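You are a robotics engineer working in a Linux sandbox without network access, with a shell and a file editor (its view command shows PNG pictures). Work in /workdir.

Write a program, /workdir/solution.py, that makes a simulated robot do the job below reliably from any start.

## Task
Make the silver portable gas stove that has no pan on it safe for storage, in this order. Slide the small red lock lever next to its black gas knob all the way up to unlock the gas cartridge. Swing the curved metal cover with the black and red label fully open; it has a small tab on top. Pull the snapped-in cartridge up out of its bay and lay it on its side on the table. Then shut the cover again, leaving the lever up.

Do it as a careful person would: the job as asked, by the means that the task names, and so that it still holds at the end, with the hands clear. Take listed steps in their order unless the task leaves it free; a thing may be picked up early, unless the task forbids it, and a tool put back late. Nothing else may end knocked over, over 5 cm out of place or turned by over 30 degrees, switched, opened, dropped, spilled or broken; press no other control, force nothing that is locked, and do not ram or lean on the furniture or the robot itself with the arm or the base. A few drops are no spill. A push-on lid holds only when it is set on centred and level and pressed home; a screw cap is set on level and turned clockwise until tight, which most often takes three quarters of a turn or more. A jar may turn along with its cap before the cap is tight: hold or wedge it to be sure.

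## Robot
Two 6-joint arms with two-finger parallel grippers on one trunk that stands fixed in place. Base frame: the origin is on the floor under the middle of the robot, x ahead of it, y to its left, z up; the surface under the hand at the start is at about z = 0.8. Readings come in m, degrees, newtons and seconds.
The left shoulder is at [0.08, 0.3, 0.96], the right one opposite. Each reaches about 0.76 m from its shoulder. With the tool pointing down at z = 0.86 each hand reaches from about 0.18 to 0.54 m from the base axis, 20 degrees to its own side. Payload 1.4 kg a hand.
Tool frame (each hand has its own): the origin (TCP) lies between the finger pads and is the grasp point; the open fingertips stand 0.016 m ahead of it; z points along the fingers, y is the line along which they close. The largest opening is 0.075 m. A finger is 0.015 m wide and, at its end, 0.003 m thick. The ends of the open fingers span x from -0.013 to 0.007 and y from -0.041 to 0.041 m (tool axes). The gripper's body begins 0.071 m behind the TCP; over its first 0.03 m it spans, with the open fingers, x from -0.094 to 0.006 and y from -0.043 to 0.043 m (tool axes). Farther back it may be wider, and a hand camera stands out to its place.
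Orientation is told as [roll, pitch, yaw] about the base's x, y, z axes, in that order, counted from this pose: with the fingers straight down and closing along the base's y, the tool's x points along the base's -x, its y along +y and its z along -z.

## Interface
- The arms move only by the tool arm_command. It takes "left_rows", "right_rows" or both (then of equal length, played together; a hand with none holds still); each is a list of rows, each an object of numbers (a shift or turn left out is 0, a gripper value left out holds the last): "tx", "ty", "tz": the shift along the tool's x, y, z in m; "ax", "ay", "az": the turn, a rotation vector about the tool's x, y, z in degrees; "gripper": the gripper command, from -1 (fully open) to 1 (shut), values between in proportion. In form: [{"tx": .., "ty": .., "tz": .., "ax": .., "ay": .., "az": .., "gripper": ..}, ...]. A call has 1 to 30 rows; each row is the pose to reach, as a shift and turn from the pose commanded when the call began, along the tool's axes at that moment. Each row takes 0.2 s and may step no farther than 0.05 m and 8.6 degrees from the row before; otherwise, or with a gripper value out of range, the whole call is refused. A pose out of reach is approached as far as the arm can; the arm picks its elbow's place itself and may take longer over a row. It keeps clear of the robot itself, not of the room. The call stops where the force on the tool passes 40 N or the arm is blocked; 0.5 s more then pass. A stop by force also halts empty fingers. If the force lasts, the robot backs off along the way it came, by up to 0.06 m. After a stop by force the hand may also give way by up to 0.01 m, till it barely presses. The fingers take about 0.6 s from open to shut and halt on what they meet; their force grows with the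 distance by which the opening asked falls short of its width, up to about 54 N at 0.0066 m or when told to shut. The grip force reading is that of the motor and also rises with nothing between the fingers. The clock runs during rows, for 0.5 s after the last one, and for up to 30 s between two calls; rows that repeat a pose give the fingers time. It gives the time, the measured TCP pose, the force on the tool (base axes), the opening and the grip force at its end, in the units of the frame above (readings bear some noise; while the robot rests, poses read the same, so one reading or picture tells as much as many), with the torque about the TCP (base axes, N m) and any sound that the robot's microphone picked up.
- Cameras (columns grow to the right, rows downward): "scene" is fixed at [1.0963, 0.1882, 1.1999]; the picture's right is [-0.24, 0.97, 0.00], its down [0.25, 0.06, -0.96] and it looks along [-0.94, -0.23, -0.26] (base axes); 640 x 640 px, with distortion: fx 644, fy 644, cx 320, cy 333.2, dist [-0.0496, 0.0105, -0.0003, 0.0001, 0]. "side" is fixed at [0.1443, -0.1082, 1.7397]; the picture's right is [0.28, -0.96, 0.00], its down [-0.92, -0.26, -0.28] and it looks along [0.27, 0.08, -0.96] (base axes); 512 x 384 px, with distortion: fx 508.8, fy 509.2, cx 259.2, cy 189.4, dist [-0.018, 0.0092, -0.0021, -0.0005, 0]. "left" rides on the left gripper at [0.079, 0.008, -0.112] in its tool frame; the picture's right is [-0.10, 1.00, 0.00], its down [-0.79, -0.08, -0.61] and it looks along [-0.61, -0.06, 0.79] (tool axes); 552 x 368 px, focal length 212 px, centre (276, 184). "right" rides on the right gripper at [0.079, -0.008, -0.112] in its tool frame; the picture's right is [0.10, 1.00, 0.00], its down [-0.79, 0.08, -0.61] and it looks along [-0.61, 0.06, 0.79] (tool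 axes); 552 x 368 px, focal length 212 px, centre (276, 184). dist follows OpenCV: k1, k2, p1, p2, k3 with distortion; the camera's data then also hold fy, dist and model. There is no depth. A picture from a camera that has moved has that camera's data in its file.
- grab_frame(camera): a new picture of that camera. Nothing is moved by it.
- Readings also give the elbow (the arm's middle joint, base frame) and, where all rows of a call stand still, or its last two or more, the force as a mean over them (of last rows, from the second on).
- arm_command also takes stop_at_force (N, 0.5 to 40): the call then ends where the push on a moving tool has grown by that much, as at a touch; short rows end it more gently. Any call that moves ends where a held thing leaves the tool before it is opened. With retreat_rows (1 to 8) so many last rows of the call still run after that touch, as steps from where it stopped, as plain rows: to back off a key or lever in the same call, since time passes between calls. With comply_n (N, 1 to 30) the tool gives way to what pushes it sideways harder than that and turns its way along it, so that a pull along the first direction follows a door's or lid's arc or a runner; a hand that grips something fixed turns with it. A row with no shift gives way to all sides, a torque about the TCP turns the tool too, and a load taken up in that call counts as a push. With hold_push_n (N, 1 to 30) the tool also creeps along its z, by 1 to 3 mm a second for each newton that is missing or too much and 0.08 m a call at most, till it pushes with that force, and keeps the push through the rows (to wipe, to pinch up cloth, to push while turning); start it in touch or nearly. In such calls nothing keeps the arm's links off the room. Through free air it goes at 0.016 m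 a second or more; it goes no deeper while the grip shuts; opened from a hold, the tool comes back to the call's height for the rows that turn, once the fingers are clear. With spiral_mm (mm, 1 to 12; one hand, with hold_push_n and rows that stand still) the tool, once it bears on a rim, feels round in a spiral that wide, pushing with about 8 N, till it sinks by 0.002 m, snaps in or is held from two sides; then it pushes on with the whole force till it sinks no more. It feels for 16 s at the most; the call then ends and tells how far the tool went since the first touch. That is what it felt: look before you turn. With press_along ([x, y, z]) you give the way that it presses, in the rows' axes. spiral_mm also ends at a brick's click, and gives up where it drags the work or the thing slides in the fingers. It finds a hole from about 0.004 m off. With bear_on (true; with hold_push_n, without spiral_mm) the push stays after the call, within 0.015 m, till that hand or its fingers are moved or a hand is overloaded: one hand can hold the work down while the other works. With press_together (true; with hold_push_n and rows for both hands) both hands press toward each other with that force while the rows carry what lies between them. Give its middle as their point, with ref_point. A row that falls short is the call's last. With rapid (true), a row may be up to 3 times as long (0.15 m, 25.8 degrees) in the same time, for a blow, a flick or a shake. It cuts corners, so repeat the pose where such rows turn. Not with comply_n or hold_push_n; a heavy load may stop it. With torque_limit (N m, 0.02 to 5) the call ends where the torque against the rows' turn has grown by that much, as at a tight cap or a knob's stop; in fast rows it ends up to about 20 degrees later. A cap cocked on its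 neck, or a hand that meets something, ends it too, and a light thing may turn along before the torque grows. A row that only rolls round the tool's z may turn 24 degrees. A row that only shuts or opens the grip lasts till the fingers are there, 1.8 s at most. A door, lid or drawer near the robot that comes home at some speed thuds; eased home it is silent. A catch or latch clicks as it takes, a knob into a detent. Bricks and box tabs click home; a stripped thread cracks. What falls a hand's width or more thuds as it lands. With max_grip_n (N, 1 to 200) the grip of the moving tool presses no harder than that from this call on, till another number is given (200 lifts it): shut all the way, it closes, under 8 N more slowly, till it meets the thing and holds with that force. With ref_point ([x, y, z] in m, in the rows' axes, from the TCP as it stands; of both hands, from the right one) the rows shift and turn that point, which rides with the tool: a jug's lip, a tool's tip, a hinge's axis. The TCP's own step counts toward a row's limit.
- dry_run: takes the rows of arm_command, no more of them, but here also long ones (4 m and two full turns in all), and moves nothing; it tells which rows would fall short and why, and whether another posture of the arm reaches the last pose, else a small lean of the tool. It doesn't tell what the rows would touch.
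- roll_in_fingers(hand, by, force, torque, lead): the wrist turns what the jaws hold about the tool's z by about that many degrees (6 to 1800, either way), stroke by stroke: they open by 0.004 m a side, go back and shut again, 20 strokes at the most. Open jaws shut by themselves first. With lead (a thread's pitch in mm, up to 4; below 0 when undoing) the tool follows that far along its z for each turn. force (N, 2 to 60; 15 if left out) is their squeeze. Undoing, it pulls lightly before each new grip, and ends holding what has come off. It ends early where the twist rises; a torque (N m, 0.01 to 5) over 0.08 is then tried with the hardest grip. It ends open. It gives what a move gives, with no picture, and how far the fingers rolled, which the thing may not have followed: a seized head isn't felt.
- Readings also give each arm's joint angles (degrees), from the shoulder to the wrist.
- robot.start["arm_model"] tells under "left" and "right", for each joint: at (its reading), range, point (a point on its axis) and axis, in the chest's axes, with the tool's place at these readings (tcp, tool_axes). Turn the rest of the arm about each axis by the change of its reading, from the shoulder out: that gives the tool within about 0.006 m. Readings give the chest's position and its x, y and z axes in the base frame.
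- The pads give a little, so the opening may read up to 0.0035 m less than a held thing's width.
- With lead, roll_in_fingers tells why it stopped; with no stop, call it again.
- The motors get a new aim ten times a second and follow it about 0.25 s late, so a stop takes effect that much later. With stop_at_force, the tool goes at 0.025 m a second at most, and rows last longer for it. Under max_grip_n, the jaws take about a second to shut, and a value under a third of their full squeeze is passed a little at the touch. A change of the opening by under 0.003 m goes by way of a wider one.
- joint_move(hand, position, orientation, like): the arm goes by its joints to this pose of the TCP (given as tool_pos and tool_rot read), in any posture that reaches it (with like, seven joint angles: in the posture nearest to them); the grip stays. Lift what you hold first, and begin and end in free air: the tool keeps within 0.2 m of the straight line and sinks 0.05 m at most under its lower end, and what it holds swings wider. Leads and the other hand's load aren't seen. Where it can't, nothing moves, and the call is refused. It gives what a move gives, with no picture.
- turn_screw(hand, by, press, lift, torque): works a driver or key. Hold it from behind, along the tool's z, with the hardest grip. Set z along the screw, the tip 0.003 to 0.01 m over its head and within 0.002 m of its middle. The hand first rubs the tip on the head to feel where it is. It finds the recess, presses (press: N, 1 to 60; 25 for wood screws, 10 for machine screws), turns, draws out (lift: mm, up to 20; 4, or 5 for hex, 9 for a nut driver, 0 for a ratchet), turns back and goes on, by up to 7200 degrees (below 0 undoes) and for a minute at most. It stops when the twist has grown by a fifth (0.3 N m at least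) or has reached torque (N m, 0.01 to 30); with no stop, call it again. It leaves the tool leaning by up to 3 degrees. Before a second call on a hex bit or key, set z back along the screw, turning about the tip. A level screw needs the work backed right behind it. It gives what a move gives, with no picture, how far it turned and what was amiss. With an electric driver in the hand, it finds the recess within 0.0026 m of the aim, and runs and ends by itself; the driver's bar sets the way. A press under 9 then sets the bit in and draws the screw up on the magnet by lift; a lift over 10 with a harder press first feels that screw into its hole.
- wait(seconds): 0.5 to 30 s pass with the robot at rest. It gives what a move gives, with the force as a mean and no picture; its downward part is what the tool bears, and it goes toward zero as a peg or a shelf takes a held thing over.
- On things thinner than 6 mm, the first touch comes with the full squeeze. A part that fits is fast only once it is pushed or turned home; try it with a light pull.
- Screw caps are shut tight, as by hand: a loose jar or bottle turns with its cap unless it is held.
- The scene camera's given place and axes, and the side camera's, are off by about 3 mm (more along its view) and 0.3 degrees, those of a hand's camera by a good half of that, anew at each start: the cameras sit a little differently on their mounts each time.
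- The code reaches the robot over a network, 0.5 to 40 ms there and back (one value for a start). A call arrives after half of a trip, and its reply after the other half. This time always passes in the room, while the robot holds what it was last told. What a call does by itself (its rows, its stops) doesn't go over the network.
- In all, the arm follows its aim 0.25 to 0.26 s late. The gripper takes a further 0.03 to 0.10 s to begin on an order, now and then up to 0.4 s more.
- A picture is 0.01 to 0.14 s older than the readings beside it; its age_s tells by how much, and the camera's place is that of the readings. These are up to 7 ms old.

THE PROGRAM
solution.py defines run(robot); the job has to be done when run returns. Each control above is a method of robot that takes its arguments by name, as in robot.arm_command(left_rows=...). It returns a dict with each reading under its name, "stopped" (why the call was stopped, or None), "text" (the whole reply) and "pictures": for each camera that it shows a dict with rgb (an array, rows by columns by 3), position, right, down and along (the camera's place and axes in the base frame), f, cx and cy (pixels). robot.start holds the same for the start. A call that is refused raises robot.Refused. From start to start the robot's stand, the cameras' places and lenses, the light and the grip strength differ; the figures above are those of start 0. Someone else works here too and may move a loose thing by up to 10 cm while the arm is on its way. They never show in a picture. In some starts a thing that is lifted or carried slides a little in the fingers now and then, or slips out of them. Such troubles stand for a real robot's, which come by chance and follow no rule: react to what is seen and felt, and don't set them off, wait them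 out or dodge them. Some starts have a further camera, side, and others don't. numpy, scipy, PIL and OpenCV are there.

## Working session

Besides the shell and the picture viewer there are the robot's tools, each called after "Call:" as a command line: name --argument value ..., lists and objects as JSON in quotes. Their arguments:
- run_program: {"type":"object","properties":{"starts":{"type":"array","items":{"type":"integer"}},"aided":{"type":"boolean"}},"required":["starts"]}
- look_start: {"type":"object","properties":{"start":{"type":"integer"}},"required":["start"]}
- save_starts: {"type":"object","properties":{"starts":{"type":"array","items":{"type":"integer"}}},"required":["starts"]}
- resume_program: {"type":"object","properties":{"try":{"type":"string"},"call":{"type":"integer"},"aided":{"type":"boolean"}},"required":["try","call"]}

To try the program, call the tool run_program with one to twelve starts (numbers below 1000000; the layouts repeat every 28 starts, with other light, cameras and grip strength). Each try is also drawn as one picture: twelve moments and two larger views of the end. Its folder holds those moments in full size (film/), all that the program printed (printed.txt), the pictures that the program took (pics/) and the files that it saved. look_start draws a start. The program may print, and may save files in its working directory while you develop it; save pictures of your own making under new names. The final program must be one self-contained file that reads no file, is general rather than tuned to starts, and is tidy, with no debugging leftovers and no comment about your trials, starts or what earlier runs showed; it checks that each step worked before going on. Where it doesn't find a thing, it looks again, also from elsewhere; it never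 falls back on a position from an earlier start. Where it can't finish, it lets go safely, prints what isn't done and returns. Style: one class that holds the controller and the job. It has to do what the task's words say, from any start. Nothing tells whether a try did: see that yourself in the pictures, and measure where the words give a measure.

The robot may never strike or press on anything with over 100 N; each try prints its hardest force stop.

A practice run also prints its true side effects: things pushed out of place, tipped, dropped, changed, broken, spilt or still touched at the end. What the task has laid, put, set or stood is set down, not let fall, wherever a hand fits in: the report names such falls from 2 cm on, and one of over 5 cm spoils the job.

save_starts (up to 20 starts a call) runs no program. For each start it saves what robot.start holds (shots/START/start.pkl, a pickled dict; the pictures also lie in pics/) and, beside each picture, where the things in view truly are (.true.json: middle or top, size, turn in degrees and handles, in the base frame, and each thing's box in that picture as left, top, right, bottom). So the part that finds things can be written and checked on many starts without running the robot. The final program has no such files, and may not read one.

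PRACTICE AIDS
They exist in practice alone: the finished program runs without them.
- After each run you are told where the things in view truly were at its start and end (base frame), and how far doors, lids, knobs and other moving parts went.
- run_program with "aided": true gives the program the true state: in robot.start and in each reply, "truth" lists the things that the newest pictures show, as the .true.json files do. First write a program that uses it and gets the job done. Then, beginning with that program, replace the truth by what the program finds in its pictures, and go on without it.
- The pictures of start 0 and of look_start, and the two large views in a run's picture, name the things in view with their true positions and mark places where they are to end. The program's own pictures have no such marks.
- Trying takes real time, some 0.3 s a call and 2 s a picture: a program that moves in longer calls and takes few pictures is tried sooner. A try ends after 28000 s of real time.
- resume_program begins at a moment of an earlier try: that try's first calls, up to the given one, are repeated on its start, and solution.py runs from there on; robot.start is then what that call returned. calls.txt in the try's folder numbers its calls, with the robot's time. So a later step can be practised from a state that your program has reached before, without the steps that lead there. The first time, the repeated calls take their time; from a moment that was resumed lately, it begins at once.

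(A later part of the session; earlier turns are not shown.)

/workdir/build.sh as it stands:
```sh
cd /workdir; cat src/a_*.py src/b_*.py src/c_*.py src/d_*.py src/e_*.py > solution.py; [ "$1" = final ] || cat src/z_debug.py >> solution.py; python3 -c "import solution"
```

Call:
run_program --starts '[280,281,282,283,284,285,286,287,288,289,290,291]'

```text
start 280: the program ran to its end; ended at 113 s after 91 calls; force stops 0; side effects: none; picture: runs/030_start280/film.png
truly, at the start (base frame, m): spare gas stove lock lever middle [0.376, -0.067, 0.832], slid to 0.026 (shut 0.0, open 0.026); spare gas stove cartridge lid middle [0.506, -0.11, 0.873], turned to -0.0 degrees (shut 0.0, open 105.0); spare gas stove middle [0.5, 0.002, 0.849], turned -90.0 degrees; spare gas stove gas knob middle [0.377, -0.104, 0.847], turned to -0.0 degrees (shut 0.0, open -150.0); gas cartridge middle [0.51, -0.099, 0.852], turned -90.0 degrees; tea towel middle [0.75, 0.468, 0.803], its own corners [[0.934, 0.385, 0.801], [0.932, 0.389, 0.803], [0.926, 0.387, 0.804], [0.921, 0.386, 0.806]], 27% lying open; steel bowl middle [0.64, -0.645, 0.83], turned 90.0 degrees
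truly, at the end (base frame, m): spare gas stove lock lever middle [0.377, -0.067, 0.858], slid to 0.0003 (shut 0.0, open 0.026); spare gas stove cartridge lid middle [0.506, -0.11, 0.873], turned to -0.0 degrees (shut 0.0, open 105.0); spare gas stove middle [0.501, 0.002, 0.849], turned -90.0 degrees; spare gas stove gas knob middle [0.377, -0.104, 0.847], turned to -0.0 degrees (shut 0.0, open -150.0); gas cartridge middle [0.486, -0.322, 0.833], turned -90.0 degrees; tea towel middle [0.75, 0.468, 0.803], its own corners [[0.934, 0.385, 0.801], [0.932, 0.389, 0.803], [0.926, 0.387, 0.804], [0.921, 0.386, 0.806]], 27% lying open
truly, parts that move: spare gas stove lock lever slides from 0 (shut) to 26 (open) mm: 26 at the start, -0 to 26 on the way, 0.3 at the end; spare gas stove cartridge lid turns from 0 (shut) to 105 (open) degrees: -0 at the start, -0 to 105 on the way, -0 at the end; spare gas stove gas knob turns from 0 (shut) to -150 (open) degrees: -0 at the start, -0 to -0 on the way, -0 at the end
Done: lever up, cartridge on the table, cover shut.

start 281: the program ran to its end; ended at 132 s after 105 calls; force stops 0; side effects: none; picture: runs/030_start281/film.png
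truly, at the start (base frame, m): spare gas stove lock lever middle [0.476, -0.017, 0.832], slid to 0.026 (shut 0.0, open 0.026); spare gas stove cartridge lid middle [0.606, -0.06, 0.873], turned to -0.0 degrees (shut 0.0, open 105.0); spare gas stove middle [0.6, 0.052, 0.849], turned -90.0 degrees; spare gas stove gas knob middle [0.477, -0.054, 0.847], turned to -0.0 degrees (shut 0.0, open -150.0); gas cartridge middle [0.61, -0.049, 0.852], turned -90.0 degrees
truly, at the end (base frame, m): spare gas stove lock lever middle [0.472, -0.014, 0.858], slid to 0.0001 (shut 0.0, open 0.026); spare gas stove cartridge lid middle [0.601, -0.06, 0.873], turned to -0.0 degrees (shut 0.0, open 105.0); spare gas stove middle [0.597, 0.053, 0.849], turned -91.0 degrees; spare gas stove gas knob middle [0.472, -0.051, 0.847], turned to -0.0 degrees (shut 0.0, open -150.0); gas cartridge middle [0.587, -0.29, 0.833], turned -91.0 degrees
truly, parts that move: spare gas stove lock lever slides from 0 (shut) to 26 (open) mm: 26 at the start, -0 to 26 on the way, 0.1 at the end; spare gas stove cartridge lid turns from 0 (shut) to 105 (open) degrees: -0 at the start, -0 to 105 on the way, -0 at the end; spare gas stove gas knob turns from 0 (shut) to -150 (open) degrees: -0 at the start, -0 to -0 on the way, -0 at the end
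Looking again: stopped in row 4 (right hand): the held thing left the tool; the commanded pose is now the measured one
Done: lever up, cartridge on the table, cover shut.

start 282: the program ran to its end; ended at 113 s after 90 calls; force stops 0; side effects: none; picture: runs/030_start282/film.png
truly, at the start (base frame, m): spare gas stove lock lever middle [0.376, -0.017, 0.832], slid to 0.026 (shut 0.0, open 0.026); spare gas stove cartridge lid middle [0.506, -0.06, 0.873], turned to -0.0 degrees (shut 0.0, open 105.0); spare gas stove middle [0.5, 0.052, 0.849], turned -90.0 degrees; spare gas stove gas knob middle [0.377, -0.054, 0.847], turned to -0.0 degrees (shut 0.0, open -150.0); gas cartridge middle [0.51, -0.049, 0.852], turned -90.0 degrees; steel bowl middle [0.64, -0.595, 0.83], turned 90.0 degrees; tea towel middle [0.75, 0.518, 0.803], its own corners [[0.934, 0.435, 0.801], [0.932, 0.439, 0.803], [0.926, 0.437, 0.804], [0.921, 0.436, 0.806]], 27% lying open
truly, at the end (base frame, m): spare gas stove lock lever middle [0.375, -0.017, 0.858], slid to 0.0 (shut 0.0, open 0.026); spare gas stove cartridge lid middle [0.505, -0.061, 0.873], turned to -0.0 degrees (shut 0.0, open 105.0); spare gas stove middle [0.5, 0.051, 0.849], turned -90.0 degrees; spare gas stove gas knob middle [0.376, -0.054, 0.847], turned to -0.0 degrees (shut 0.0, open -150.0); gas cartridge middle [0.485, -0.271, 0.833], turned -90.0 degrees; tea towel middle [0.75, 0.518, 0.803], its own corners [[0.934, 0.435, 0.801], [0.932, 0.439, 0.803], [0.926, 0.437, 0.804], [0.921, 0.436, 0.806]], 27% lying open
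truly, parts that move: spare gas stove lock lever slides from 0 (shut) to 26 (open) mm: 26 at the start, -0 to 26 on the way, 0 at the end; spare gas stove cartridge lid turns from 0 (shut) to 105 (open) degrees: -0 at the start, -0 to 105 on the way, -0 at the end; spare gas stove gas knob turns from 0 (shut) to -150 (open) degrees: -0 at the start, -0 to -0 on the way, -0 at the end
Done: lever up, cartridge on the table, cover shut.

start 283: the program ran to its end; ended at 110 s after 90 calls; force stops 0; side effects: none; picture: runs/030_start283/film.png
truly, at the start (base frame, m): spare gas stove lock lever middle [0.426, -0.017, 0.832], slid to 0.026 (shut 0.0, open 0.026); spare gas stove cartridge lid middle [0.556, -0.06, 0.873], turned to -0.0 degrees (shut 0.0, open 105.0); spare gas stove middle [0.55, 0.052, 0.849], turned -90.0 degrees; spare gas stove gas knob middle [0.427, -0.054, 0.847], turned to -0.0 degrees (shut 0.0, open -150.0); gas cartridge middle [0.56, -0.049, 0.852], turned -90.0 degrees; steel bowl middle [0.69, -0.595, 0.83], turned 90.0 degrees
truly, at the end (base frame, m): spare gas stove lock lever middle [0.426, -0.016, 0.858], slid to 0.0002 (shut 0.0, open 0.026); spare gas stove cartridge lid middle [0.556, -0.06, 0.873], turned to -0.0 degrees (shut 0.0, open 105.0); spare gas stove middle [0.55, 0.053, 0.849], turned -90.0 degrees; spare gas stove gas knob middle [0.426, -0.053, 0.847], turned to -0.0 degrees (shut 0.0, open -150.0); gas cartridge middle [0.55, -0.275, 0.833], turned -90.0 degrees
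truly, parts that move: spare gas stove lock lever slides from 0 (shut) to 26 (open) mm: 26 at the start, -0 to 26 on the way, 0.2 at the end; spare gas stove cartridge lid turns from 0 (shut) to 105 (open) degrees: -0 at the start, -0 to 105 on the way, -0 at the end; spare gas stove gas knob turns from 0 (shut) to -150 (open) degrees: -0 at the start, -0 to -0 on the way, -0 at the end
Done: lever up, cartridge on the table, cover shut.

start 284: the program ran to its end; ended at 109 s after 88 calls; force stops 0; side effects: none; picture: runs/030_start284/film.png
truly, at the start (base frame, m): spare gas stove lock lever middle [0.376, -0.067, 0.832], slid to 0.026 (shut 0.0, open 0.026); spare gas stove cartridge lid middle [0.506, -0.11, 0.873], turned to -0.0 degrees (shut 0.0, open 105.0); spare gas stove middle [0.5, 0.002, 0.849], turned -90.0 degrees; spare gas stove gas knob middle [0.377, -0.104, 0.847], turned to -0.0 degrees (shut 0.0, open -150.0); gas cartridge middle [0.51, -0.099, 0.852], turned -90.0 degrees; tea towel middle [0.75, 0.468, 0.803], its own corners [[0.934, 0.385, 0.801], [0.932, 0.389, 0.803], [0.926, 0.387, 0.804], [0.921, 0.386, 0.806]], 27% lying open; steel bowl middle [0.64, -0.645, 0.83], turned 90.0 degrees
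truly, at the end (base frame, m): spare gas stove lock lever middle [0.376, -0.067, 0.858], slid to 0.0 (shut 0.0, open 0.026); spare gas stove cartridge lid middle [0.506, -0.11, 0.873], turned to -0.0 degrees (shut 0.0, open 105.0); spare gas stove middle [0.5, 0.002, 0.849], turned -90.0 degrees; spare gas stove gas knob middle [0.377, -0.104, 0.847], turned to -0.0 degrees (shut 0.0, open -150.0); gas cartridge middle [0.486, -0.32, 0.833], turned -90.0 degrees; tea towel middle [0.75, 0.468, 0.803], its own corners [[0.934, 0.385, 0.801], [0.932, 0.389, 0.803], [0.926, 0.387, 0.804], [0.921, 0.386, 0.806]], 27% lying open
truly, parts that move: spare gas stove lock lever slides from 0 (shut) to 26 (open) mm: 26 at the start, -0 to 26 on the way, 0 at the end; spare gas stove cartridge lid turns from 0 (shut) to 105 (open) degrees: -0 at the start, -0 to 105 on the way, -0 at the end; spare gas stove gas knob turns from 0 (shut) to -150 (open) degrees: -0 at the start, -0 to -0 on the way, -0 at the end
Done: lever up, cartridge on the table, cover shut.

start 285: the program ran to its end; ended at 135 s after 109 calls; force stops 0; side effects: none; picture: runs/030_start285/film.png
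truly, at the start (base frame, m): spare gas stove lock lever middle [0.476, -0.017, 0.832], slid to 0.026 (shut 0.0, open 0.026); spare gas stove cartridge lid middle [0.606, -0.06, 0.873], turned to -0.0 degrees (shut 0.0, open 105.0); spare gas stove middle [0.6, 0.052, 0.849], turned -90.0 degrees; spare gas stove gas knob middle [0.477, -0.054, 0.847], turned to -0.0 degrees (shut 0.0, open -150.0); gas cartridge middle [0.61, -0.049, 0.852], turned -90.0 degrees
truly, at the end (base frame, m): spare gas stove lock lever middle [0.472, -0.013, 0.858], slid to 0.0002 (shut 0.0, open 0.026); spare gas stove cartridge lid middle [0.601, -0.059, 0.873], turned to -0.0 degrees (shut 0.0, open 105.0); spare gas stove middle [0.598, 0.054, 0.849], turned -91.0 degrees; spare gas stove gas knob middle [0.472, -0.05, 0.847], turned to -0.0 degrees (shut 0.0, open -150.0); gas cartridge middle [0.603, -0.259, 0.832], turned 89.0 degrees
truly, parts that move: spare gas stove lock lever slides from 0 (shut) to 26 (open) mm: 26 at the start, 0 to 26 on the way, 0.2 at the end; spare gas stove cartridge lid turns from 0 (shut) to 105 (open) degrees: -0 at the start, -0 to 105 on the way, -0 at the end; spare gas stove gas knob turns from 0 (shut) to -150 (open) degrees: -0 at the start, -0 to -0 on the way, -0 at the end
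Looking again: stopped in row 4 (right hand): the held thing left the tool; the commanded pose is now the measured one
Done: lever up, cartridge on the table, cover shut.

start 286: the program ran to its end; ended at 111 s after 90 calls; force stops 0; side effects: none; picture: runs/030_start286/film.png
truly, at the start (base frame, m): spare gas stove lock lever middle [0.376, -0.017, 0.832], slid to 0.026 (shut 0.0, open 0.026); spare gas stove cartridge lid middle [0.506, -0.06, 0.873], turned to -0.0 degrees (shut 0.0, open 105.0); spare gas stove middle [0.5, 0.052, 0.849], turned -90.0 degrees; spare gas stove gas knob middle [0.377, -0.054, 0.847], turned to -0.0 degrees (shut 0.0, open -150.0); gas cartridge middle [0.51, -0.049, 0.852], turned -90.0 degrees; steel bowl middle [0.64, -0.595, 0.83], turned 90.0 degrees; tea towel middle [0.75, 0.518, 0.803], its own corners [[0.934, 0.435, 0.801], [0.932, 0.439, 0.803], [0.926, 0.437, 0.804], [0.921, 0.436, 0.806]], 27% lying open
truly, at the end (base frame, m): spare gas stove lock lever middle [0.376, -0.017, 0.858], slid to 0.0 (shut 0.0, open 0.026); spare gas stove cartridge lid middle [0.506, -0.06, 0.873], turned to -0.0 degrees (shut 0.0, open 105.0); spare gas stove middle [0.5, 0.052, 0.849], turned -90.0 degrees; spare gas stove gas knob middle [0.377, -0.054, 0.847], turned to -0.0 degrees (shut 0.0, open -150.0); gas cartridge middle [0.499, -0.283, 0.833], turned -89.0 degrees; tea towel middle [0.75, 0.518, 0.803], its own corners [[0.934, 0.435, 0.801], [0.932, 0.439, 0.803], [0.926, 0.437, 0.804], [0.921, 0.436, 0.806]], 27% lying open
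truly, parts that move: spare gas stove lock lever slides from 0 (shut) to 26 (open) mm: 26 at the start, -0 to 26 on the way, 0 at the end; spare gas stove cartridge lid turns from 0 (shut) to 105 (open) degrees: -0 at the start, -0 to 105 on the way, -0 at the end; spare gas stove gas knob turns from 0 (shut) to -150 (open) degrees: -0 at the start, -0 to -0 on the way, -0 at the end
Done: lever up, cartridge on the table, cover shut.

start 287: the program ran to its end; ended at 118 s after 94 calls; force stops 0; side effects: none; picture: runs/030_start287/film.png
truly, at the start (base frame, m): spare gas stove lock lever middle [0.426, -0.017, 0.832], slid to 0.026 (shut 0.0, open 0.026); spare gas stove cartridge lid middle [0.556, -0.06, 0.873], turned to -0.0 degrees (shut 0.0, open 105.0); spare gas stove middle [0.55, 0.052, 0.849], turned -90.0 degrees; spare gas stove gas knob middle [0.427, -0.054, 0.847], turned to -0.0 degrees (shut 0.0, open -150.0); gas cartridge middle [0.56, -0.049, 0.852], turned -90.0 degrees; steel bowl middle [0.69, -0.595, 0.83], turned 90.0 degrees
truly, at the end (base frame, m): spare gas stove lock lever middle [0.425, -0.016, 0.858], slid to 0.0002 (shut 0.0, open 0.026); spare gas stove cartridge lid middle [0.555, -0.06, 0.873], turned to -0.0 degrees (shut 0.0, open 105.0); spare gas stove middle [0.55, 0.053, 0.849], turned -90.0 degrees; spare gas stove gas knob middle [0.426, -0.053, 0.847], turned to -0.0 degrees (shut 0.0, open -150.0); gas cartridge middle [0.546, -0.273, 0.833], turned -89.0 degrees
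truly, parts that move: spare gas stove lock lever slides from 0 (shut) to 26 (open) mm: 26 at the start, -0 to 26 on the way, 0.2 at the end; spare gas stove cartridge lid turns from 0 (shut) to 105 (open) degrees: -0 at the start, -0 to 105 on the way, -0 at the end; spare gas stove gas knob turns from 0 (shut) to -150 (open) degrees: -0 at the start, -0 to -0 on the way, -0 at the end
Done: lever up, cartridge on the table, cover shut.

start 288: the program ran to its end; ended at 110 s after 89 calls; force stops 0; side effects: none; picture: runs/030_start288/film.png
truly, at the start (base frame, m): spare gas stove lock lever middle [0.376, -0.067, 0.832], slid to 0.026 (shut 0.0, open 0.026); spare gas stove cartridge lid middle [0.506, -0.11, 0.873], turned to -0.0 degrees (shut 0.0, open 105.0); spare gas stove middle [0.5, 0.002, 0.849], turned -90.0 degrees; spare gas stove gas knob middle [0.377, -0.104, 0.847], turned to -0.0 degrees (shut 0.0, open -150.0); gas cartridge middle [0.51, -0.099, 0.852], turned -90.0 degrees; tea towel middle [0.75, 0.468, 0.803], its own corners [[0.934, 0.385, 0.801], [0.932, 0.389, 0.803], [0.926, 0.387, 0.804], [0.921, 0.386, 0.806]], 27% lying open; steel bowl middle [0.64, -0.645, 0.83], turned 90.0 degrees
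truly, at the end (base frame, m): spare gas stove lock lever middle [0.376, -0.067, 0.858], slid to 0.0 (shut 0.0, open 0.026); spare gas stove cartridge lid middle [0.506, -0.11, 0.873], turned to -0.0 degrees (shut 0.0, open 105.0); spare gas stove middle [0.5, 0.002, 0.849], turned -90.0 degrees; spare gas stove gas knob middle [0.377, -0.104, 0.847], turned to -0.0 degrees (shut 0.0, open -150.0); gas cartridge middle [0.492, -0.322, 0.833], turned -90.0 degrees; tea towel middle [0.75, 0.468, 0.803], its own corners [[0.934, 0.385, 0.801], [0.932, 0.389, 0.803], [0.926, 0.387, 0.804], [0.921, 0.386, 0.806]], 27% lying open
truly, parts that move: spare gas stove lock lever slides from 0 (shut) to 26 (open) mm: 26 at the start, -0 to 26 on the way, 0 at the end; spare gas stove cartridge lid turns from 0 (shut) to 105 (open) degrees: -0 at the start, -0 to 105 on the way, -0 at the end; spare gas stove gas knob turns from 0 (shut) to -150 (open) degrees: -0 at the start, -0 to -0 on the way, -0 at the end
Done: lever up, cartridge on the table, cover shut.

start 289: the program ran to its end; ended at 135 s after 110 calls; force stops 0; side effects: none; picture: runs/030_start289/film.png
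truly, at the start (base frame, m): spare gas stove lock lever middle [0.476, -0.017, 0.832], slid to 0.026 (shut 0.0, open 0.026); spare gas stove cartridge lid middle [0.606, -0.06, 0.873], turned to -0.0 degrees (shut 0.0, open 105.0); spare gas stove middle [0.6, 0.052, 0.849], turned -90.0 degrees; spare gas stove gas knob middle [0.477, -0.054, 0.847], turned to -0.0 degrees (shut 0.0, open -150.0); gas cartridge middle [0.61, -0.049, 0.852], turned -90.0 degrees
truly, at the end (base frame, m): spare gas stove lock lever middle [0.472, -0.013, 0.858], slid to 0.0 (shut 0.0, open 0.026); spare gas stove cartridge lid middle [0.601, -0.059, 0.873], turned to -0.0 degrees (shut 0.0, open 105.0); spare gas stove middle [0.598, 0.054, 0.849], turned -91.0 degrees; spare gas stove gas knob middle [0.472, -0.05, 0.847], turned to -0.0 degrees (shut 0.0, open -150.0); gas cartridge middle [0.586, -0.283, 0.833], turned -91.0 degrees
truly, parts that move: spare gas stove lock lever slides from 0 (shut) to 26 (open) mm: 26 at the start, 0 to 26 on the way, 0 at the end; spare gas stove cartridge lid turns from 0 (shut) to 105 (open) degrees: -0 at the start, -0 to 105 on the way, -0 at the end; spare gas stove gas knob turns from 0 (shut) to -150 (open) degrees: -0 at the start, -0 to -0 on the way, -0 at the end
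Looking again: stopped in row 2 (right hand): the held thing left the tool; the commanded pose is now the measured one
Done: lever up, cartridge on the table, cover shut.

start 290: the program ran to its end; ended at 113 s after 90 calls; force stops 0; side effects: none; picture: runs/030_start290/film.png
truly, at the start (base frame, m): spare gas stove lock lever middle [0.376, -0.017, 0.832], slid to 0.026 (shut 0.0, open 0.026); spare gas stove cartridge lid middle [0.506, -0.06, 0.873], turned to -0.0 degrees (shut 0.0, open 105.0); spare gas stove middle [0.5, 0.052, 0.849], turned -90.0 degrees; spare gas stove gas knob middle [0.377, -0.054, 0.847], turned to -0.0 degrees (shut 0.0, open -150.0); gas cartridge middle [0.51, -0.049, 0.852], turned -90.0 degrees; steel bowl middle [0.64, -0.595, 0.83], turned 90.0 degrees; tea towel middle [0.75, 0.518, 0.803], its own corners [[0.934, 0.435, 0.801], [0.932, 0.439, 0.803], [0.926, 0.437, 0.804], [0.921, 0.436, 0.806]], 27% lying open
truly, at the end (base frame, m): spare gas stove lock lever middle [0.376, -0.016, 0.858], slid to 0.0 (shut 0.0, open 0.026); spare gas stove cartridge lid middle [0.505, -0.061, 0.873], turned to -0.0 degrees (shut 0.0, open 105.0); spare gas stove middle [0.5, 0.052, 0.849], turned -90.0 degrees; spare gas stove gas knob middle [0.376, -0.053, 0.847], turned to -0.0 degrees (shut 0.0, open -150.0); gas cartridge middle [0.485, -0.27, 0.833], turned -90.0 degrees; tea towel middle [0.75, 0.518, 0.803], its own corners [[0.934, 0.435, 0.801], [0.932, 0.439, 0.803], [0.926, 0.437, 0.804], [0.921, 0.436, 0.806]], 27% lying open
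truly, parts that move: spare gas stove lock lever slides from 0 (shut) to 26 (open) mm: 26 at the start, -0 to 26 on the way, 0 at the end; spare gas stove cartridge lid turns from 0 (shut) to 105 (open) degrees: -0 at the start, -0 to 105 on the way, -0 at the end; spare gas stove gas knob turns from 0 (shut) to -150 (open) degrees: -0 at the start, -0 to -0 on the way, -0 at the end
Done: lever up, cartridge on the table, cover shut.

start 291: the program ran to its end; ended at 115 s after 93 calls; force stops 0; side effects: none; picture: runs/030_start291/film.png
truly, at the start (base frame, m): spare gas stove lock lever middle [0.426, -0.017, 0.832], slid to 0.026 (shut 0.0, open 0.026); spare gas stove cartridge lid middle [0.556, -0.06, 0.873], turned to -0.0 degrees (shut 0.0, open 105.0); spare gas stove middle [0.55, 0.052, 0.849], turned -90.0 degrees; spare gas stove gas knob middle [0.427, -0.054, 0.847], turned to -0.0 degrees (shut 0.0, open -150.0); gas cartridge middle [0.56, -0.049, 0.852], turned -90.0 degrees; steel bowl middle [0.69, -0.595, 0.83], turned 90.0 degrees
truly, at the end (base frame, m): spare gas stove lock lever middle [0.425, -0.015, 0.858], slid to 0.0002 (shut 0.0, open 0.026); spare gas stove cartridge lid middle [0.554, -0.06, 0.873], turned to -0.0 degrees (shut 0.0, open 105.0); spare gas stove middle [0.549, 0.053, 0.849], turned -90.0 degrees; spare gas stove gas knob middle [0.425, -0.052, 0.847], turned to -0.0 degrees (shut 0.0, open -150.0); gas cartridge middle [0.547, -0.267, 0.832], turned -89.0 degrees
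truly, parts that move: spare gas stove lock lever slides from 0 (shut) to 26 (open) mm: 26 at the start, -0 to 26 on the way, 0.2 at the end; spare gas stove cartridge lid turns from 0 (shut) to 105 (open) degrees: -0 at the start, -0 to 105 on the way, -0 at the end; spare gas stove gas knob turns from 0 (shut) to -150 (open) degrees: -0 at the start, -0 to -0 on the way, -0 at the end
Done: lever up, cartridge on the table, cover shut.
```

```bash
cd /workdir && cp solution.py dev/final_030.py && sh build.sh
```

```text
(no output)
```

Call:
run_program --starts '[281,285,289]' --aided true

```text
start 281: the program ran to its end; ended at 113 s after 91 calls; force stops 0; side effects: none; picture: runs/031_start281/film.png
truly, at the start (base frame, m): spare gas stove lock lever middle [0.476, -0.017, 0.832], slid to 0.026 (shut 0.0, open 0.026); spare gas stove cartridge lid middle [0.606, -0.06, 0.873], turned to -0.0 degrees (shut 0.0, open 105.0); spare gas stove middle [0.6, 0.052, 0.849], turned -90.0 degrees; spare gas stove gas knob middle [0.477, -0.054, 0.847], turned to -0.0 degrees (shut 0.0, open -150.0); gas cartridge middle [0.61, -0.049, 0.852], turned -90.0 degrees
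truly, at the end (base frame, m): spare gas stove lock lever middle [0.471, -0.012, 0.858], slid to 0.0002 (shut 0.0, open 0.026); spare gas stove cartridge lid middle [0.6, -0.059, 0.873], turned to -0.0 degrees (shut 0.0, open 105.0); spare gas stove middle [0.597, 0.054, 0.849], turned -91.0 degrees; spare gas stove gas knob middle [0.471, -0.049, 0.847], turned to -0.0 degrees (shut 0.0, open -150.0); gas cartridge middle [0.613, -0.269, 0.832], turned -90.0 degrees
truly, parts that move: spare gas stove lock lever slides from 0 (shut) to 26 (open) mm: 26 at the start, -0 to 26 on the way, 0.2 at the end; spare gas stove cartridge lid turns from 0 (shut) to 105 (open) degrees: -0 at the start, -0 to 105 on the way, -0 at the end; spare gas stove gas knob turns from 0 (shut) to -150 (open) degrees: -0 at the start, -0 to -0 on the way, -0 at the end
Done: lever up, cartridge on the table, cover shut.

start 285: the program ran to its end; ended at 112 s after 90 calls; force stops 0; side effects: none; picture: runs/031_start285/film.png
truly, at the start (base frame, m): spare gas stove lock lever middle [0.476, -0.017, 0.832], slid to 0.026 (shut 0.0, open 0.026); spare gas stove cartridge lid middle [0.606, -0.06, 0.873], turned to -0.0 degrees (shut 0.0, open 105.0); spare gas stove middle [0.6, 0.052, 0.849], turned -90.0 degrees; spare gas stove gas knob middle [0.477, -0.054, 0.847], turned to -0.0 degrees (shut 0.0, open -150.0); gas cartridge middle [0.61, -0.049, 0.852], turned -90.0 degrees
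truly, at the end (base frame, m): spare gas stove lock lever middle [0.472, -0.014, 0.858], slid to 0.0001 (shut 0.0, open 0.026); spare gas stove cartridge lid middle [0.601, -0.061, 0.873], turned to -0.0 degrees (shut 0.0, open 105.0); spare gas stove middle [0.597, 0.052, 0.849], turned -91.0 degrees; spare gas stove gas knob middle [0.472, -0.051, 0.847], turned to -0.0 degrees (shut 0.0, open -150.0); gas cartridge middle [0.604, -0.271, 0.833], turned -90.0 degrees
truly, parts that move: spare gas stove lock lever slides from 0 (shut) to 26 (open) mm: 26 at the start, 0 to 26 on the way, 0.1 at the end; spare gas stove cartridge lid turns from 0 (shut) to 105 (open) degrees: -0 at the start, -0 to 105 on the way, -0 at the end; spare gas stove gas knob turns from 0 (shut) to -150 (open) degrees: -0 at the start, -0 to -0 on the way, -0 at the end
Done: lever up, cartridge on the table, cover shut.

start 289: the program ran to its end; ended at 111 s after 91 calls; force stops 0; side effects: none; picture: runs/031_start289/film.png
truly, at the start (base frame, m): spare gas stove lock lever middle [0.476, -0.017, 0.832], slid to 0.026 (shut 0.0, open 0.026); spare gas stove cartridge lid middle [0.606, -0.06, 0.873], turned to -0.0 degrees (shut 0.0, open 105.0); spare gas stove middle [0.6, 0.052, 0.849], turned -90.0 degrees; spare gas stove gas knob middle [0.477, -0.054, 0.847], turned to -0.0 degrees (shut 0.0, open -150.0); gas cartridge middle [0.61, -0.049, 0.852], turned -90.0 degrees
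truly, at the end (base frame, m): spare gas stove lock lever middle [0.472, -0.012, 0.858], slid to 0.0001 (shut 0.0, open 0.026); spare gas stove cartridge lid middle [0.601, -0.059, 0.873], turned to -0.0 degrees (shut 0.0, open 105.0); spare gas stove middle [0.597, 0.054, 0.849], turned -91.0 degrees; spare gas stove gas knob middle [0.472, -0.049, 0.847], turned to -0.0 degrees (shut 0.0, open -150.0); gas cartridge middle [0.605, -0.278, 0.833], turned -90.0 degrees
truly, parts that move: spare gas stove lock lever slides from 0 (shut) to 26 (open) mm: 26 at the start, -0 to 26 on the way, 0.1 at the end; spare gas stove cartridge lid turns from 0 (shut) to 105 (open) degrees: -0 at the start, -0 to 105 on the way, -0 at the end; spare gas stove gas knob turns from 0 (shut) to -150 (open) degrees: -0 at the start, -0 to -0 on the way, -0 at the end
Done: lever up, cartridge on the table, cover shut.
```

```bash
cd /workdir && sh build.sh final; for s in 281 285 289; do echo "--- $s"; sed -n '/== move_cartridge/,/== set_down/p' runs/031_start$s/trace.txt | sed "s/ q \[[^]]*\]//; s/ right / /; s/ knob=[^ ]*//; s/; the commanded.*//; s/ F \[[^]]*\]//" | grep -v "^  track" | awk '/== pull_up/{print p;k=1} /== break_off/{k=0} /survey|pic/&&s{print} /== break_off/{s=1} k{print} {p=$0}' | cut -c1-130; done
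```

```text
--- 281
#55 t=66.9 n=1 [ -8.5 -99.5  56. ] w 0.0653
== pull_up
#56 t=68.3 n=4 [-10.7 -98.6  59.1] w 0.0654
#57 t=69.2 n=2 [-10.8 -97.9  62.6] w 0.0654
#58 t=70.2 n=2 [-11.4 -98.1  67.4] w 0.0654
#59 t=71.1 n=2 [-12.2 -99.3  73.7] w 0.0654 heard: pop
#60 t=72.0 n=2 [  -7.  -100.3   91. ] w 0.0654
#61 t=73.2 n=3 [  -6.5 -101.   108.2] w 0.0654
#62 t=74.5 n=4 [  -3.9 -128.6  155.8] w 0.0654
#63 t=76.4 n=6 [  -3.7 -266.4  170.4] w 0.0654
#64 t=77.7 n=4 [ -12.1 -327.1  123.3] w 0.0648
#65 t=78.9 n=3 [ -12.3 -327.    64.6] w 0.0647
== set_down
--- 285
#56 t=68.0 n=1 [ -4.4 -99.8  53.4] w 0.0655
== pull_up
#57 t=69.3 n=4 [ -8.7 -99.2  56.8] w 0.0655
#58 t=70.3 n=2 [ -7.8 -99.6  59.5] w 0.0654
#59 t=71.2 n=2 [  -7.7 -101.7   72. ] w 0.0654 heard: pop
#60 t=72.4 n=3 [  -1.9 -101.5   87.4] w 0.0654
#61 t=73.6 n=3 [ -3.1 -99.2 106.5] w 0.0654
#62 t=75.0 n=4 [   0.3 -129.3  158.6] w 0.0654
#63 t=77.0 n=6 [  -1.9 -268.2  168.6] w 0.0654
#64 t=78.3 n=4 [ -10.  -329.5  124.6] w 0.0654
#65 t=79.5 n=3 [ -11.8 -331.    64.5] w 0.0654
== set_down
--- 289
#55 t=65.4 n=1 [ -7.2 -99.3  57. ] w 0.0651
== pull_up
#56 t=66.7 n=4 [ -8.2 -98.3  58.6] w 0.0652
#57 t=67.6 n=2 [ -9.6 -98.1  59.4] w 0.0652
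#58 t=68.5 n=2 [-10.7 -97.6  63.2] w 0.0652
#59 t=69.4 n=2 [-10.9 -97.1  67.7] w 0.0652
#60 t=70.3 n=2 [ -5.2 -97.2  88.4] w 0.0652 heard: pop
#61 t=71.1 n=1 [ -6.5 -98.5  89.2] w 0.0652
#62 t=72.2 n=3 [  -8.2 -100.1  106.5] w 0.0652
#63 t=73.6 n=4 [   2.6 -128.8  154.9] w 0.0652
#64 t=75.4 n=6 [  -4.3 -268.7  163.4] w 0.0652
#65 t=76.7 n=4 [ -11.  -328.9  123. ] w 0.0652
#66 t=77.8 n=3 [ -12.4 -327.8   64.2] w 0.0652
== set_down
```

```bash
cd /workdir && for s in 281 285 289; do ls runs/030_start$s/pics/*right.png | xargs -n1 basename | tr '\n' ' '; echo; ls runs/030_start$s/film | tr '\n' ' '; echo; grep -n grab_frame runs/030_start$s/calls.txt | cut -d: -f2 | awk '{printf "%s@%s ",$1,$2}'; echo; done; sed -n '50,70p' runs/030_start281/calls.txt | tr '\n' ';'
python3 - <<'E'
import cv2,glob,numpy as np
rows=[]
for s in (281,285,289):
    P=sorted(glob.glob(f'runs/030_start{s}/pics/*_right.png'))[1:]
    F=sorted(glob.glob(f'runs/030_start{s}/film/*.png'))
    a=[cv2.resize(cv2.imread(p),(450,300)) for p in (P[9],P[10])]
    b=[cv2.resize(cv2.imread(f)[:,120:520],(300,300)) for f in F[5:7]]
    rows.append(np.hstack(a+b))
im=np.vstack(rows);cv2.imwrite('view/slips.png',(255*(im/255.)**.7).astype(np.uint8))
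E
```

```text
000_right.png 002_right.png 005_right.png 007_right.png 011_right.png 033_right.png 035_right.png 038_right.png 055_right.png 058_right.png 060_right.png 082_right.png 084_right.png 087_right.png 109_right.png 112_right.png 126_right.png 
00_0s.png 01_15s.png 02_25s.png 03_37s.png 04_47s.png 05_59s.png 06_71s.png 07_84s.png 08_96s.png 09_106s.png 10_122s.png 11_132s.png 
2@2.8 4@8.8 6@10.3 10@13.7 28@30.8 30@34.8 32@36.7 46@55.7 48@59.4 50@61.3 68@83.5 70@88.2 72@90.1 91@111.4 93@114.8 105@131.9 
000_right.png 002_right.png 005_right.png 007_right.png 010_right.png 030_right.png 033_right.png 035_right.png 053_right.png 056_right.png 058_right.png 078_right.png 081_right.png 083_right.png 113_right.png 115_right.png 130_right.png 
00_0s.png 01_14s.png 02_25s.png 03_39s.png 04_52s.png 05_65s.png 06_76s.png 07_89s.png 08_101s.png 09_114s.png 10_128s.png 11_135s.png 
2@2.8 4@8.5 6@10.0 9@12.6 26@29.5 28@33.5 30@35.4 45@55.2 47@59.1 49@60.9 66@79.0 68@82.9 70@84.7 95@114.1 97@117.6 109@135.0 
000_right.png 002_right.png 005_right.png 007_right.png 013_right.png 034_right.png 036_right.png 039_right.png 058_right.png 061_right.png 063_right.png 090_right.png 092_right.png 095_right.png 115_right.png 117_right.png 131_right.png 
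00_0s.png 01_14s.png 02_25s.png 03_36s.png 04_47s.png 05_59s.png 06_71s.png 07_82s.png 08_95s.png 09_107s.png 10_122s.png 11_135s.png 
2@2.8 4@8.2 6@9.9 11@13.7 29@30.8 31@34.2 33@36.3 49@55.9 51@59.4 53@61.3 75@87.9 77@92.6 79@94.5 96@114.4 98@117.8 110@134.9 
50 61.3 s grab_frame;51 62.2 s arm_command;52 62.9 s arm_command;53 64.1 s arm_command;54 65.2 s arm_command;55 65.9 s arm_command;56 67.4 s arm_command;57 68.7 s arm_command;58 69.7 s arm_command;59 70.6 s arm_command;60 72.0 s arm_command;61 73.1 s arm_command;62 74.5 s arm_command;63 76.2 s arm_command;64 78.3 s arm_command;65 79.3 s arm_command;66 80.8 s arm_command;67 83.5 s arm_command;68 83.5 s grab_frame;69 88.1 s arm_command;70 88.2 s grab_frame;
```

View /workdir/view/slips.png

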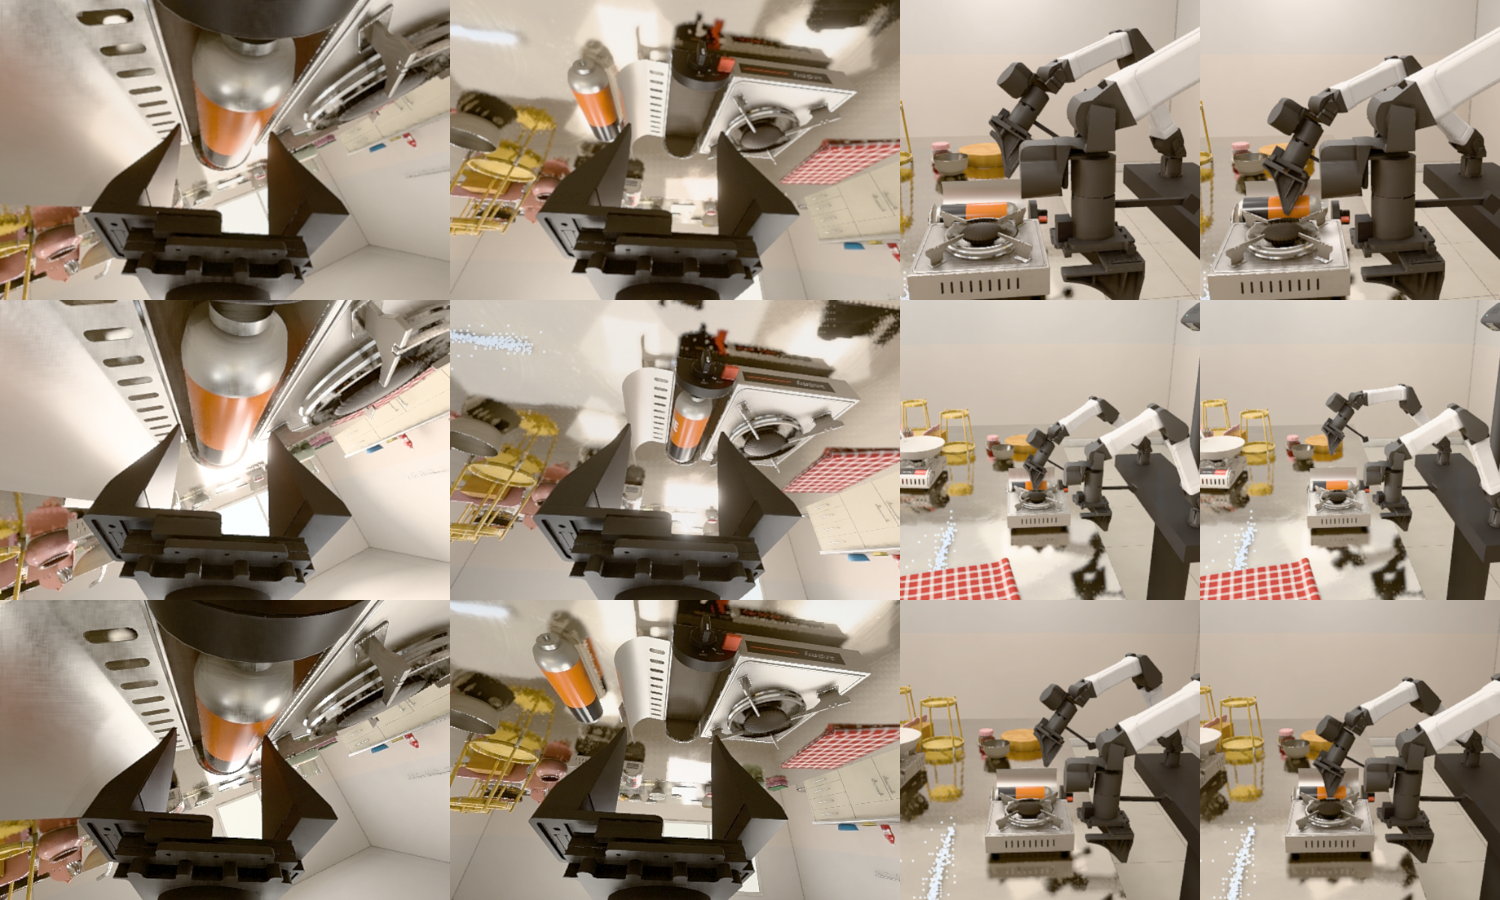

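```bash
cd /workdir && sed -n '54,66p' runs/030_start285/calls.txt | cut -d' ' -f1,2 | tr '\n' ';'; echo; sed -n '56,75p' runs/030_start289/calls.txt | cut -d' ' -f1,2 | tr '\n' ';'; cat > solution.py <<'E'
import numpy as np,cv2
def run(robot):
    s=robot.start;print(s['time'],s['right_tool_pos'],s['right_tool_rot'],s['right_grip_width'],s['right_finger_force'])
    for c in('right','scene'):
        o=robot.grab_frame(camera=c);cv2.imwrite(f'probe_{c}.png',o['pictures'][c]['rgb'][:,:,::-1])
    print([t for t in o['truth'] if t['name']=='gas cartridge'])
    for k in range(3):
        o=robot.wait(seconds=1);print(o['right_grip_width'],o['right_finger_force'],end='; ')
E
```

```text
54 65.8;55 67.2;56 68.1;57 69.0;58 70.0;59 71.0;60 72.1;61 73.5;62 74.7;63 75.6;64 77.1;65 79.0;66 79.0;
56 64.2;57 65.5;58 66.2;59 67.6;60 68.9;61 69.8;62 70.8;63 71.7;64 72.6;65 73.5;66 74.7;67 76.0;68 77.8;69 79.2;70 80.3;71 82.1;72 83.0;73 85.3;74 87.9;75 87.9;
```

Call:
resume_program --try "030_start281" --call 63 --aided true

```text
start 281: the program ran to its end; ended at 81 s after 5 calls; force stops 0; side effects: stove cartridge is still touched; picture: runs/032_start281/film.png
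truly, at the start (base frame, m): spare gas stove lock lever middle [0.476, -0.017, 0.832], slid to 0.026 (shut 0.0, open 0.026); spare gas stove cartridge lid middle [0.606, -0.06, 0.873], turned to -0.0 degrees (shut 0.0, open 105.0); spare gas stove middle [0.6, 0.052, 0.849], turned -90.0 degrees; spare gas stove gas knob middle [0.477, -0.054, 0.847], turned to -0.0 degrees (shut 0.0, open -150.0); gas cartridge middle [0.61, -0.049, 0.852], turned -90.0 degrees
truly, at the end (base frame, m): spare gas stove lock lever middle [0.472, -0.014, 0.858], slid to 0.0002 (shut 0.0, open 0.026); spare gas stove cartridge lid middle [0.599, -0.151, 0.853], turned to 105.0 degrees (shut 0.0, open 105.0); spare gas stove middle [0.597, 0.053, 0.849], turned -91.0 degrees; gas cartridge middle [0.607, -0.211, 0.97], turned -90.0 degrees; spare gas stove gas knob middle [0.472, -0.051, 0.847], turned to -0.0 degrees (shut 0.0, open -150.0); steel bowl middle [0.74, -0.595, 0.83], turned 90.0 degrees
truly, parts that move: spare gas stove lock lever slides from 0 (shut) to 26 (open) mm: 26 at the start, -0 to 26 on the way, 0.2 at the end; spare gas stove cartridge lid turns from 0 (shut) to 105 (open) degrees: -0 at the start, -0 to 105 on the way, 105 at the end; spare gas stove gas knob turns from 0 (shut) to -150 (open) degrees: -0 at the start, -0 to -0 on the way, -0 at the end
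76.2 [0.5934, -0.2103, 0.9801] [14.5, -35.5, -7.1] 0.065 57.9
[{'name': 'gas cartridge', 'centre': [0.607, -0.211, 0.97], 'size': [0.066, 0.184, 0.066], 'yaw': -90.0, 'tilt': 12, 'foot_top_z': [0.925, 1.015]}]
0.065 57.9; 0.065 58.2; 0.065 58.2;
```

```bash
cd /workdir && cp solution.py dev/probe.py && python3 -c "
import cv2,numpy as np
a=cv2.imread('runs/032_start281/probe_right.png');b=cv2.imread('runs/032_start281/probe_scene.png')
im=np.hstack([cv2.resize(a,(720,480)),cv2.resize(b[100:420,60:380],(480,480),interpolation=cv2.INTER_CUBIC)]);cv2.imwrite('view/probe.png',(255*(im/255.)**.7).astype(np.uint8))"
```

```text
(no output)
```

View /workdir/view/probe.png

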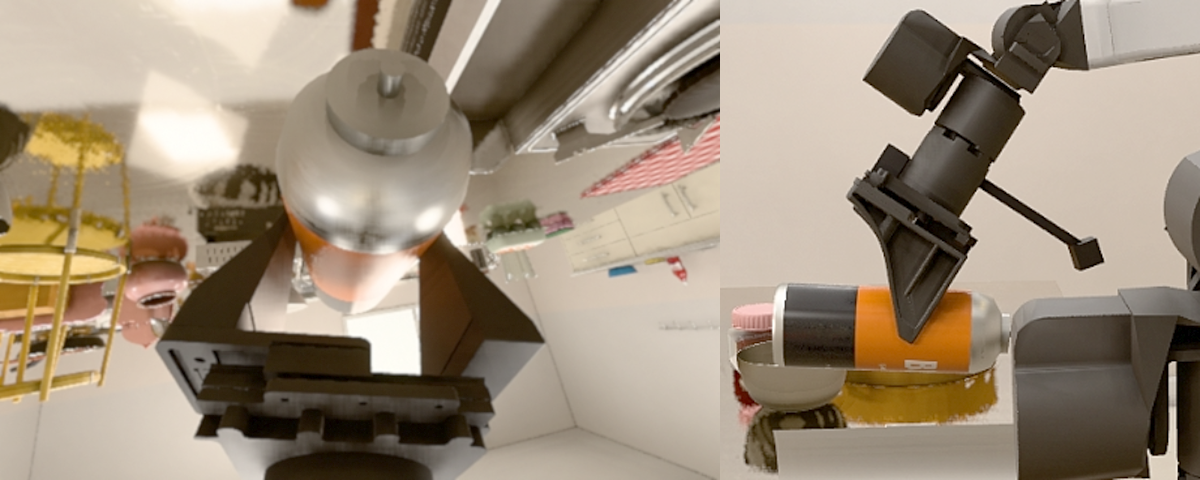

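Call:
resume_program --try "030_start289" --call 70 --aided true

```text
start 289: the program ran to its end; ended at 85 s after 5 calls; force stops 0; side effects: stove cartridge is still touched; picture: runs/033_start289/film.png
truly, at the start (base frame, m): spare gas stove lock lever middle [0.476, -0.017, 0.832], slid to 0.026 (shut 0.0, open 0.026); spare gas stove cartridge lid middle [0.606, -0.06, 0.873], turned to -0.0 degrees (shut 0.0, open 105.0); spare gas stove middle [0.6, 0.052, 0.849], turned -90.0 degrees; spare gas stove gas knob middle [0.477, -0.054, 0.847], turned to -0.0 degrees (shut 0.0, open -150.0); gas cartridge middle [0.61, -0.049, 0.852], turned -90.0 degrees
truly, at the end (base frame, m): spare gas stove lock lever middle [0.472, -0.013, 0.858], slid to 0.0 (shut 0.0, open 0.026); spare gas stove cartridge lid middle [0.599, -0.15, 0.853], turned to 105.0 degrees (shut 0.0, open 105.0); spare gas stove middle [0.598, 0.054, 0.849], turned -91.0 degrees; gas cartridge middle [0.6, -0.282, 0.858], turned -91.0 degrees; spare gas stove gas knob middle [0.472, -0.05, 0.847], turned to -0.0 degrees (shut 0.0, open -150.0); steel bowl middle [0.74, -0.595, 0.83], turned 90.0 degrees
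truly, parts that move: spare gas stove lock lever slides from 0 (shut) to 26 (open) mm: 26 at the start, 0 to 26 on the way, 0 at the end; spare gas stove cartridge lid turns from 0 (shut) to 105 (open) degrees: -0 at the start, -0 to 105 on the way, 105 at the end; spare gas stove gas knob turns from 0 (shut) to -150 (open) degrees: -0 at the start, -0 to -0 on the way, -0 at the end
80.3 [0.5876, -0.2838, 0.8622] [0.4, -27.9, -1.4] 0.0656 51.9
[{'name': 'gas cartridge', 'centre': [0.6, -0.282, 0.858], 'size': [0.066, 0.184, 0.066], 'yaw': -91.0, 'tilt': 24, 'foot_top_z': [0.811, 0.905]}]
0.0656 51.7; 0.0656 51.8; 0.0656 51.8;
```

Call:
resume_program --try "030_start285" --call 60 --aided true

```text
start 285: the program ran to its end; ended at 77 s after 5 calls; force stops 0; side effects: stove cartridge is still touched; picture: runs/034_start285/film.png
truly, at the start (base frame, m): spare gas stove lock lever middle [0.476, -0.017, 0.832], slid to 0.026 (shut 0.0, open 0.026); spare gas stove cartridge lid middle [0.606, -0.06, 0.873], turned to -0.0 degrees (shut 0.0, open 105.0); spare gas stove middle [0.6, 0.052, 0.849], turned -90.0 degrees; spare gas stove gas knob middle [0.477, -0.054, 0.847], turned to -0.0 degrees (shut 0.0, open -150.0); gas cartridge middle [0.61, -0.049, 0.852], turned -90.0 degrees
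truly, at the end (base frame, m): spare gas stove lock lever middle [0.472, -0.013, 0.857], slid to 0.0005 (shut 0.0, open 0.026); spare gas stove cartridge lid middle [0.599, -0.15, 0.853], turned to 105.0 degrees (shut 0.0, open 105.0); spare gas stove middle [0.598, 0.054, 0.849], turned -91.0 degrees; gas cartridge middle [0.609, -0.05, 0.901], turned -92.0 degrees; spare gas stove gas knob middle [0.472, -0.05, 0.847], turned to -0.0 degrees (shut 0.0, open -150.0)
truly, parts that move: spare gas stove lock lever slides from 0 (shut) to 26 (open) mm: 26 at the start, 0 to 26 on the way, 0.5 at the end; spare gas stove cartridge lid turns from 0 (shut) to 105 (open) degrees: -0 at the start, -0 to 105 on the way, 105 at the end; spare gas stove gas knob turns from 0 (shut) to -150 (open) degrees: -0 at the start, -0 to -0 on the way, -0 at the end
72.1 [0.5943, -0.0475, 0.9177] [30.1, -30.9, -16.7] 0.0656 58.2
[{'name': 'gas cartridge', 'centre': [0.608, -0.05, 0.901], 'size': [0.066, 0.184, 0.066], 'yaw': -92.0, 'tilt': 4, 'foot_top_z': [0.86, 0.941]}]
0.0656 58.4; 0.0656 58.4; 0.0656 58.0;
```

```bash
cd /workdir && cat > solution.py <<'E'
def run(robot):
    for f in (40,30,22,16,12,9,6,4):
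        robot.arm_command(right_rows=[dict(gripper=1)]*8,max_grip_n=f)
        o=robot.wait(seconds=1);t=[t for t in robot.grab_frame(camera='scene')['truth'] if t['name']=='gas cartridge'][0]
        print(f,o['right_finger_force'],o['right_grip_width'],t['centre'],t['foot_top_z'])
E
```

```text
(no output)
```

Call:
resume_program --try "030_start289" --call 70 --aided true

```text
start 289: the program ran to its end; ended at 109 s after 24 calls; force stops 0; side effects: stove cartridge is still touched; picture: runs/035_start289/film.png
truly, at the start (base frame, m): spare gas stove lock lever middle [0.476, -0.017, 0.832], slid to 0.026 (shut 0.0, open 0.026); spare gas stove cartridge lid middle [0.606, -0.06, 0.873], turned to -0.0 degrees (shut 0.0, open 105.0); spare gas stove middle [0.6, 0.052, 0.849], turned -90.0 degrees; spare gas stove gas knob middle [0.477, -0.054, 0.847], turned to -0.0 degrees (shut 0.0, open -150.0); gas cartridge middle [0.61, -0.049, 0.852], turned -90.0 degrees
truly, at the end (base frame, m): spare gas stove lock lever middle [0.472, -0.013, 0.858], slid to 0.0 (shut 0.0, open 0.026); spare gas stove cartridge lid middle [0.599, -0.15, 0.853], turned to 105.0 degrees (shut 0.0, open 105.0); spare gas stove middle [0.598, 0.054, 0.849], turned -91.0 degrees; gas cartridge middle [0.599, -0.283, 0.851], turned -86.0 degrees; spare gas stove gas knob middle [0.472, -0.05, 0.847], turned to -0.0 degrees (shut 0.0, open -150.0); steel bowl middle [0.74, -0.595, 0.83], turned 90.0 degrees
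truly, parts that move: spare gas stove lock lever slides from 0 (shut) to 26 (open) mm: 26 at the start, 0 to 26 on the way, 0 at the end; spare gas stove cartridge lid turns from 0 (shut) to 105 (open) degrees: -0 at the start, -0 to 105 on the way, 105 at the end; spare gas stove gas knob turns from 0 (shut) to -150 (open) degrees: -0 at the start, -0 to -0 on the way, -0 at the end
40 52.1 0.0656 [0.6, -0.282, 0.858] [0.81, 0.905]
30 32.4 0.0657 [0.6, -0.282, 0.855] [0.808, 0.902]
22 21.9 0.0651 [0.599, -0.282, 0.855] [0.807, 0.902]
16 16.8 0.0652 [0.599, -0.283, 0.854] [0.807, 0.901]
12 16.4 0.0652 [0.599, -0.283, 0.854] [0.807, 0.901]
9 10.6 0.0655 [0.599, -0.283, 0.854] [0.809, 0.899]
6 5.6 0.0656 [0.599, -0.283, 0.851] [0.79, 0.912]
4 5.8 0.0656 [0.599, -0.283, 0.851] [0.79, 0.912]
```

```bash
cd /workdir && sh build.sh final && cmp solution.py dev/final_030.py && echo restored
```

```text
restored
```

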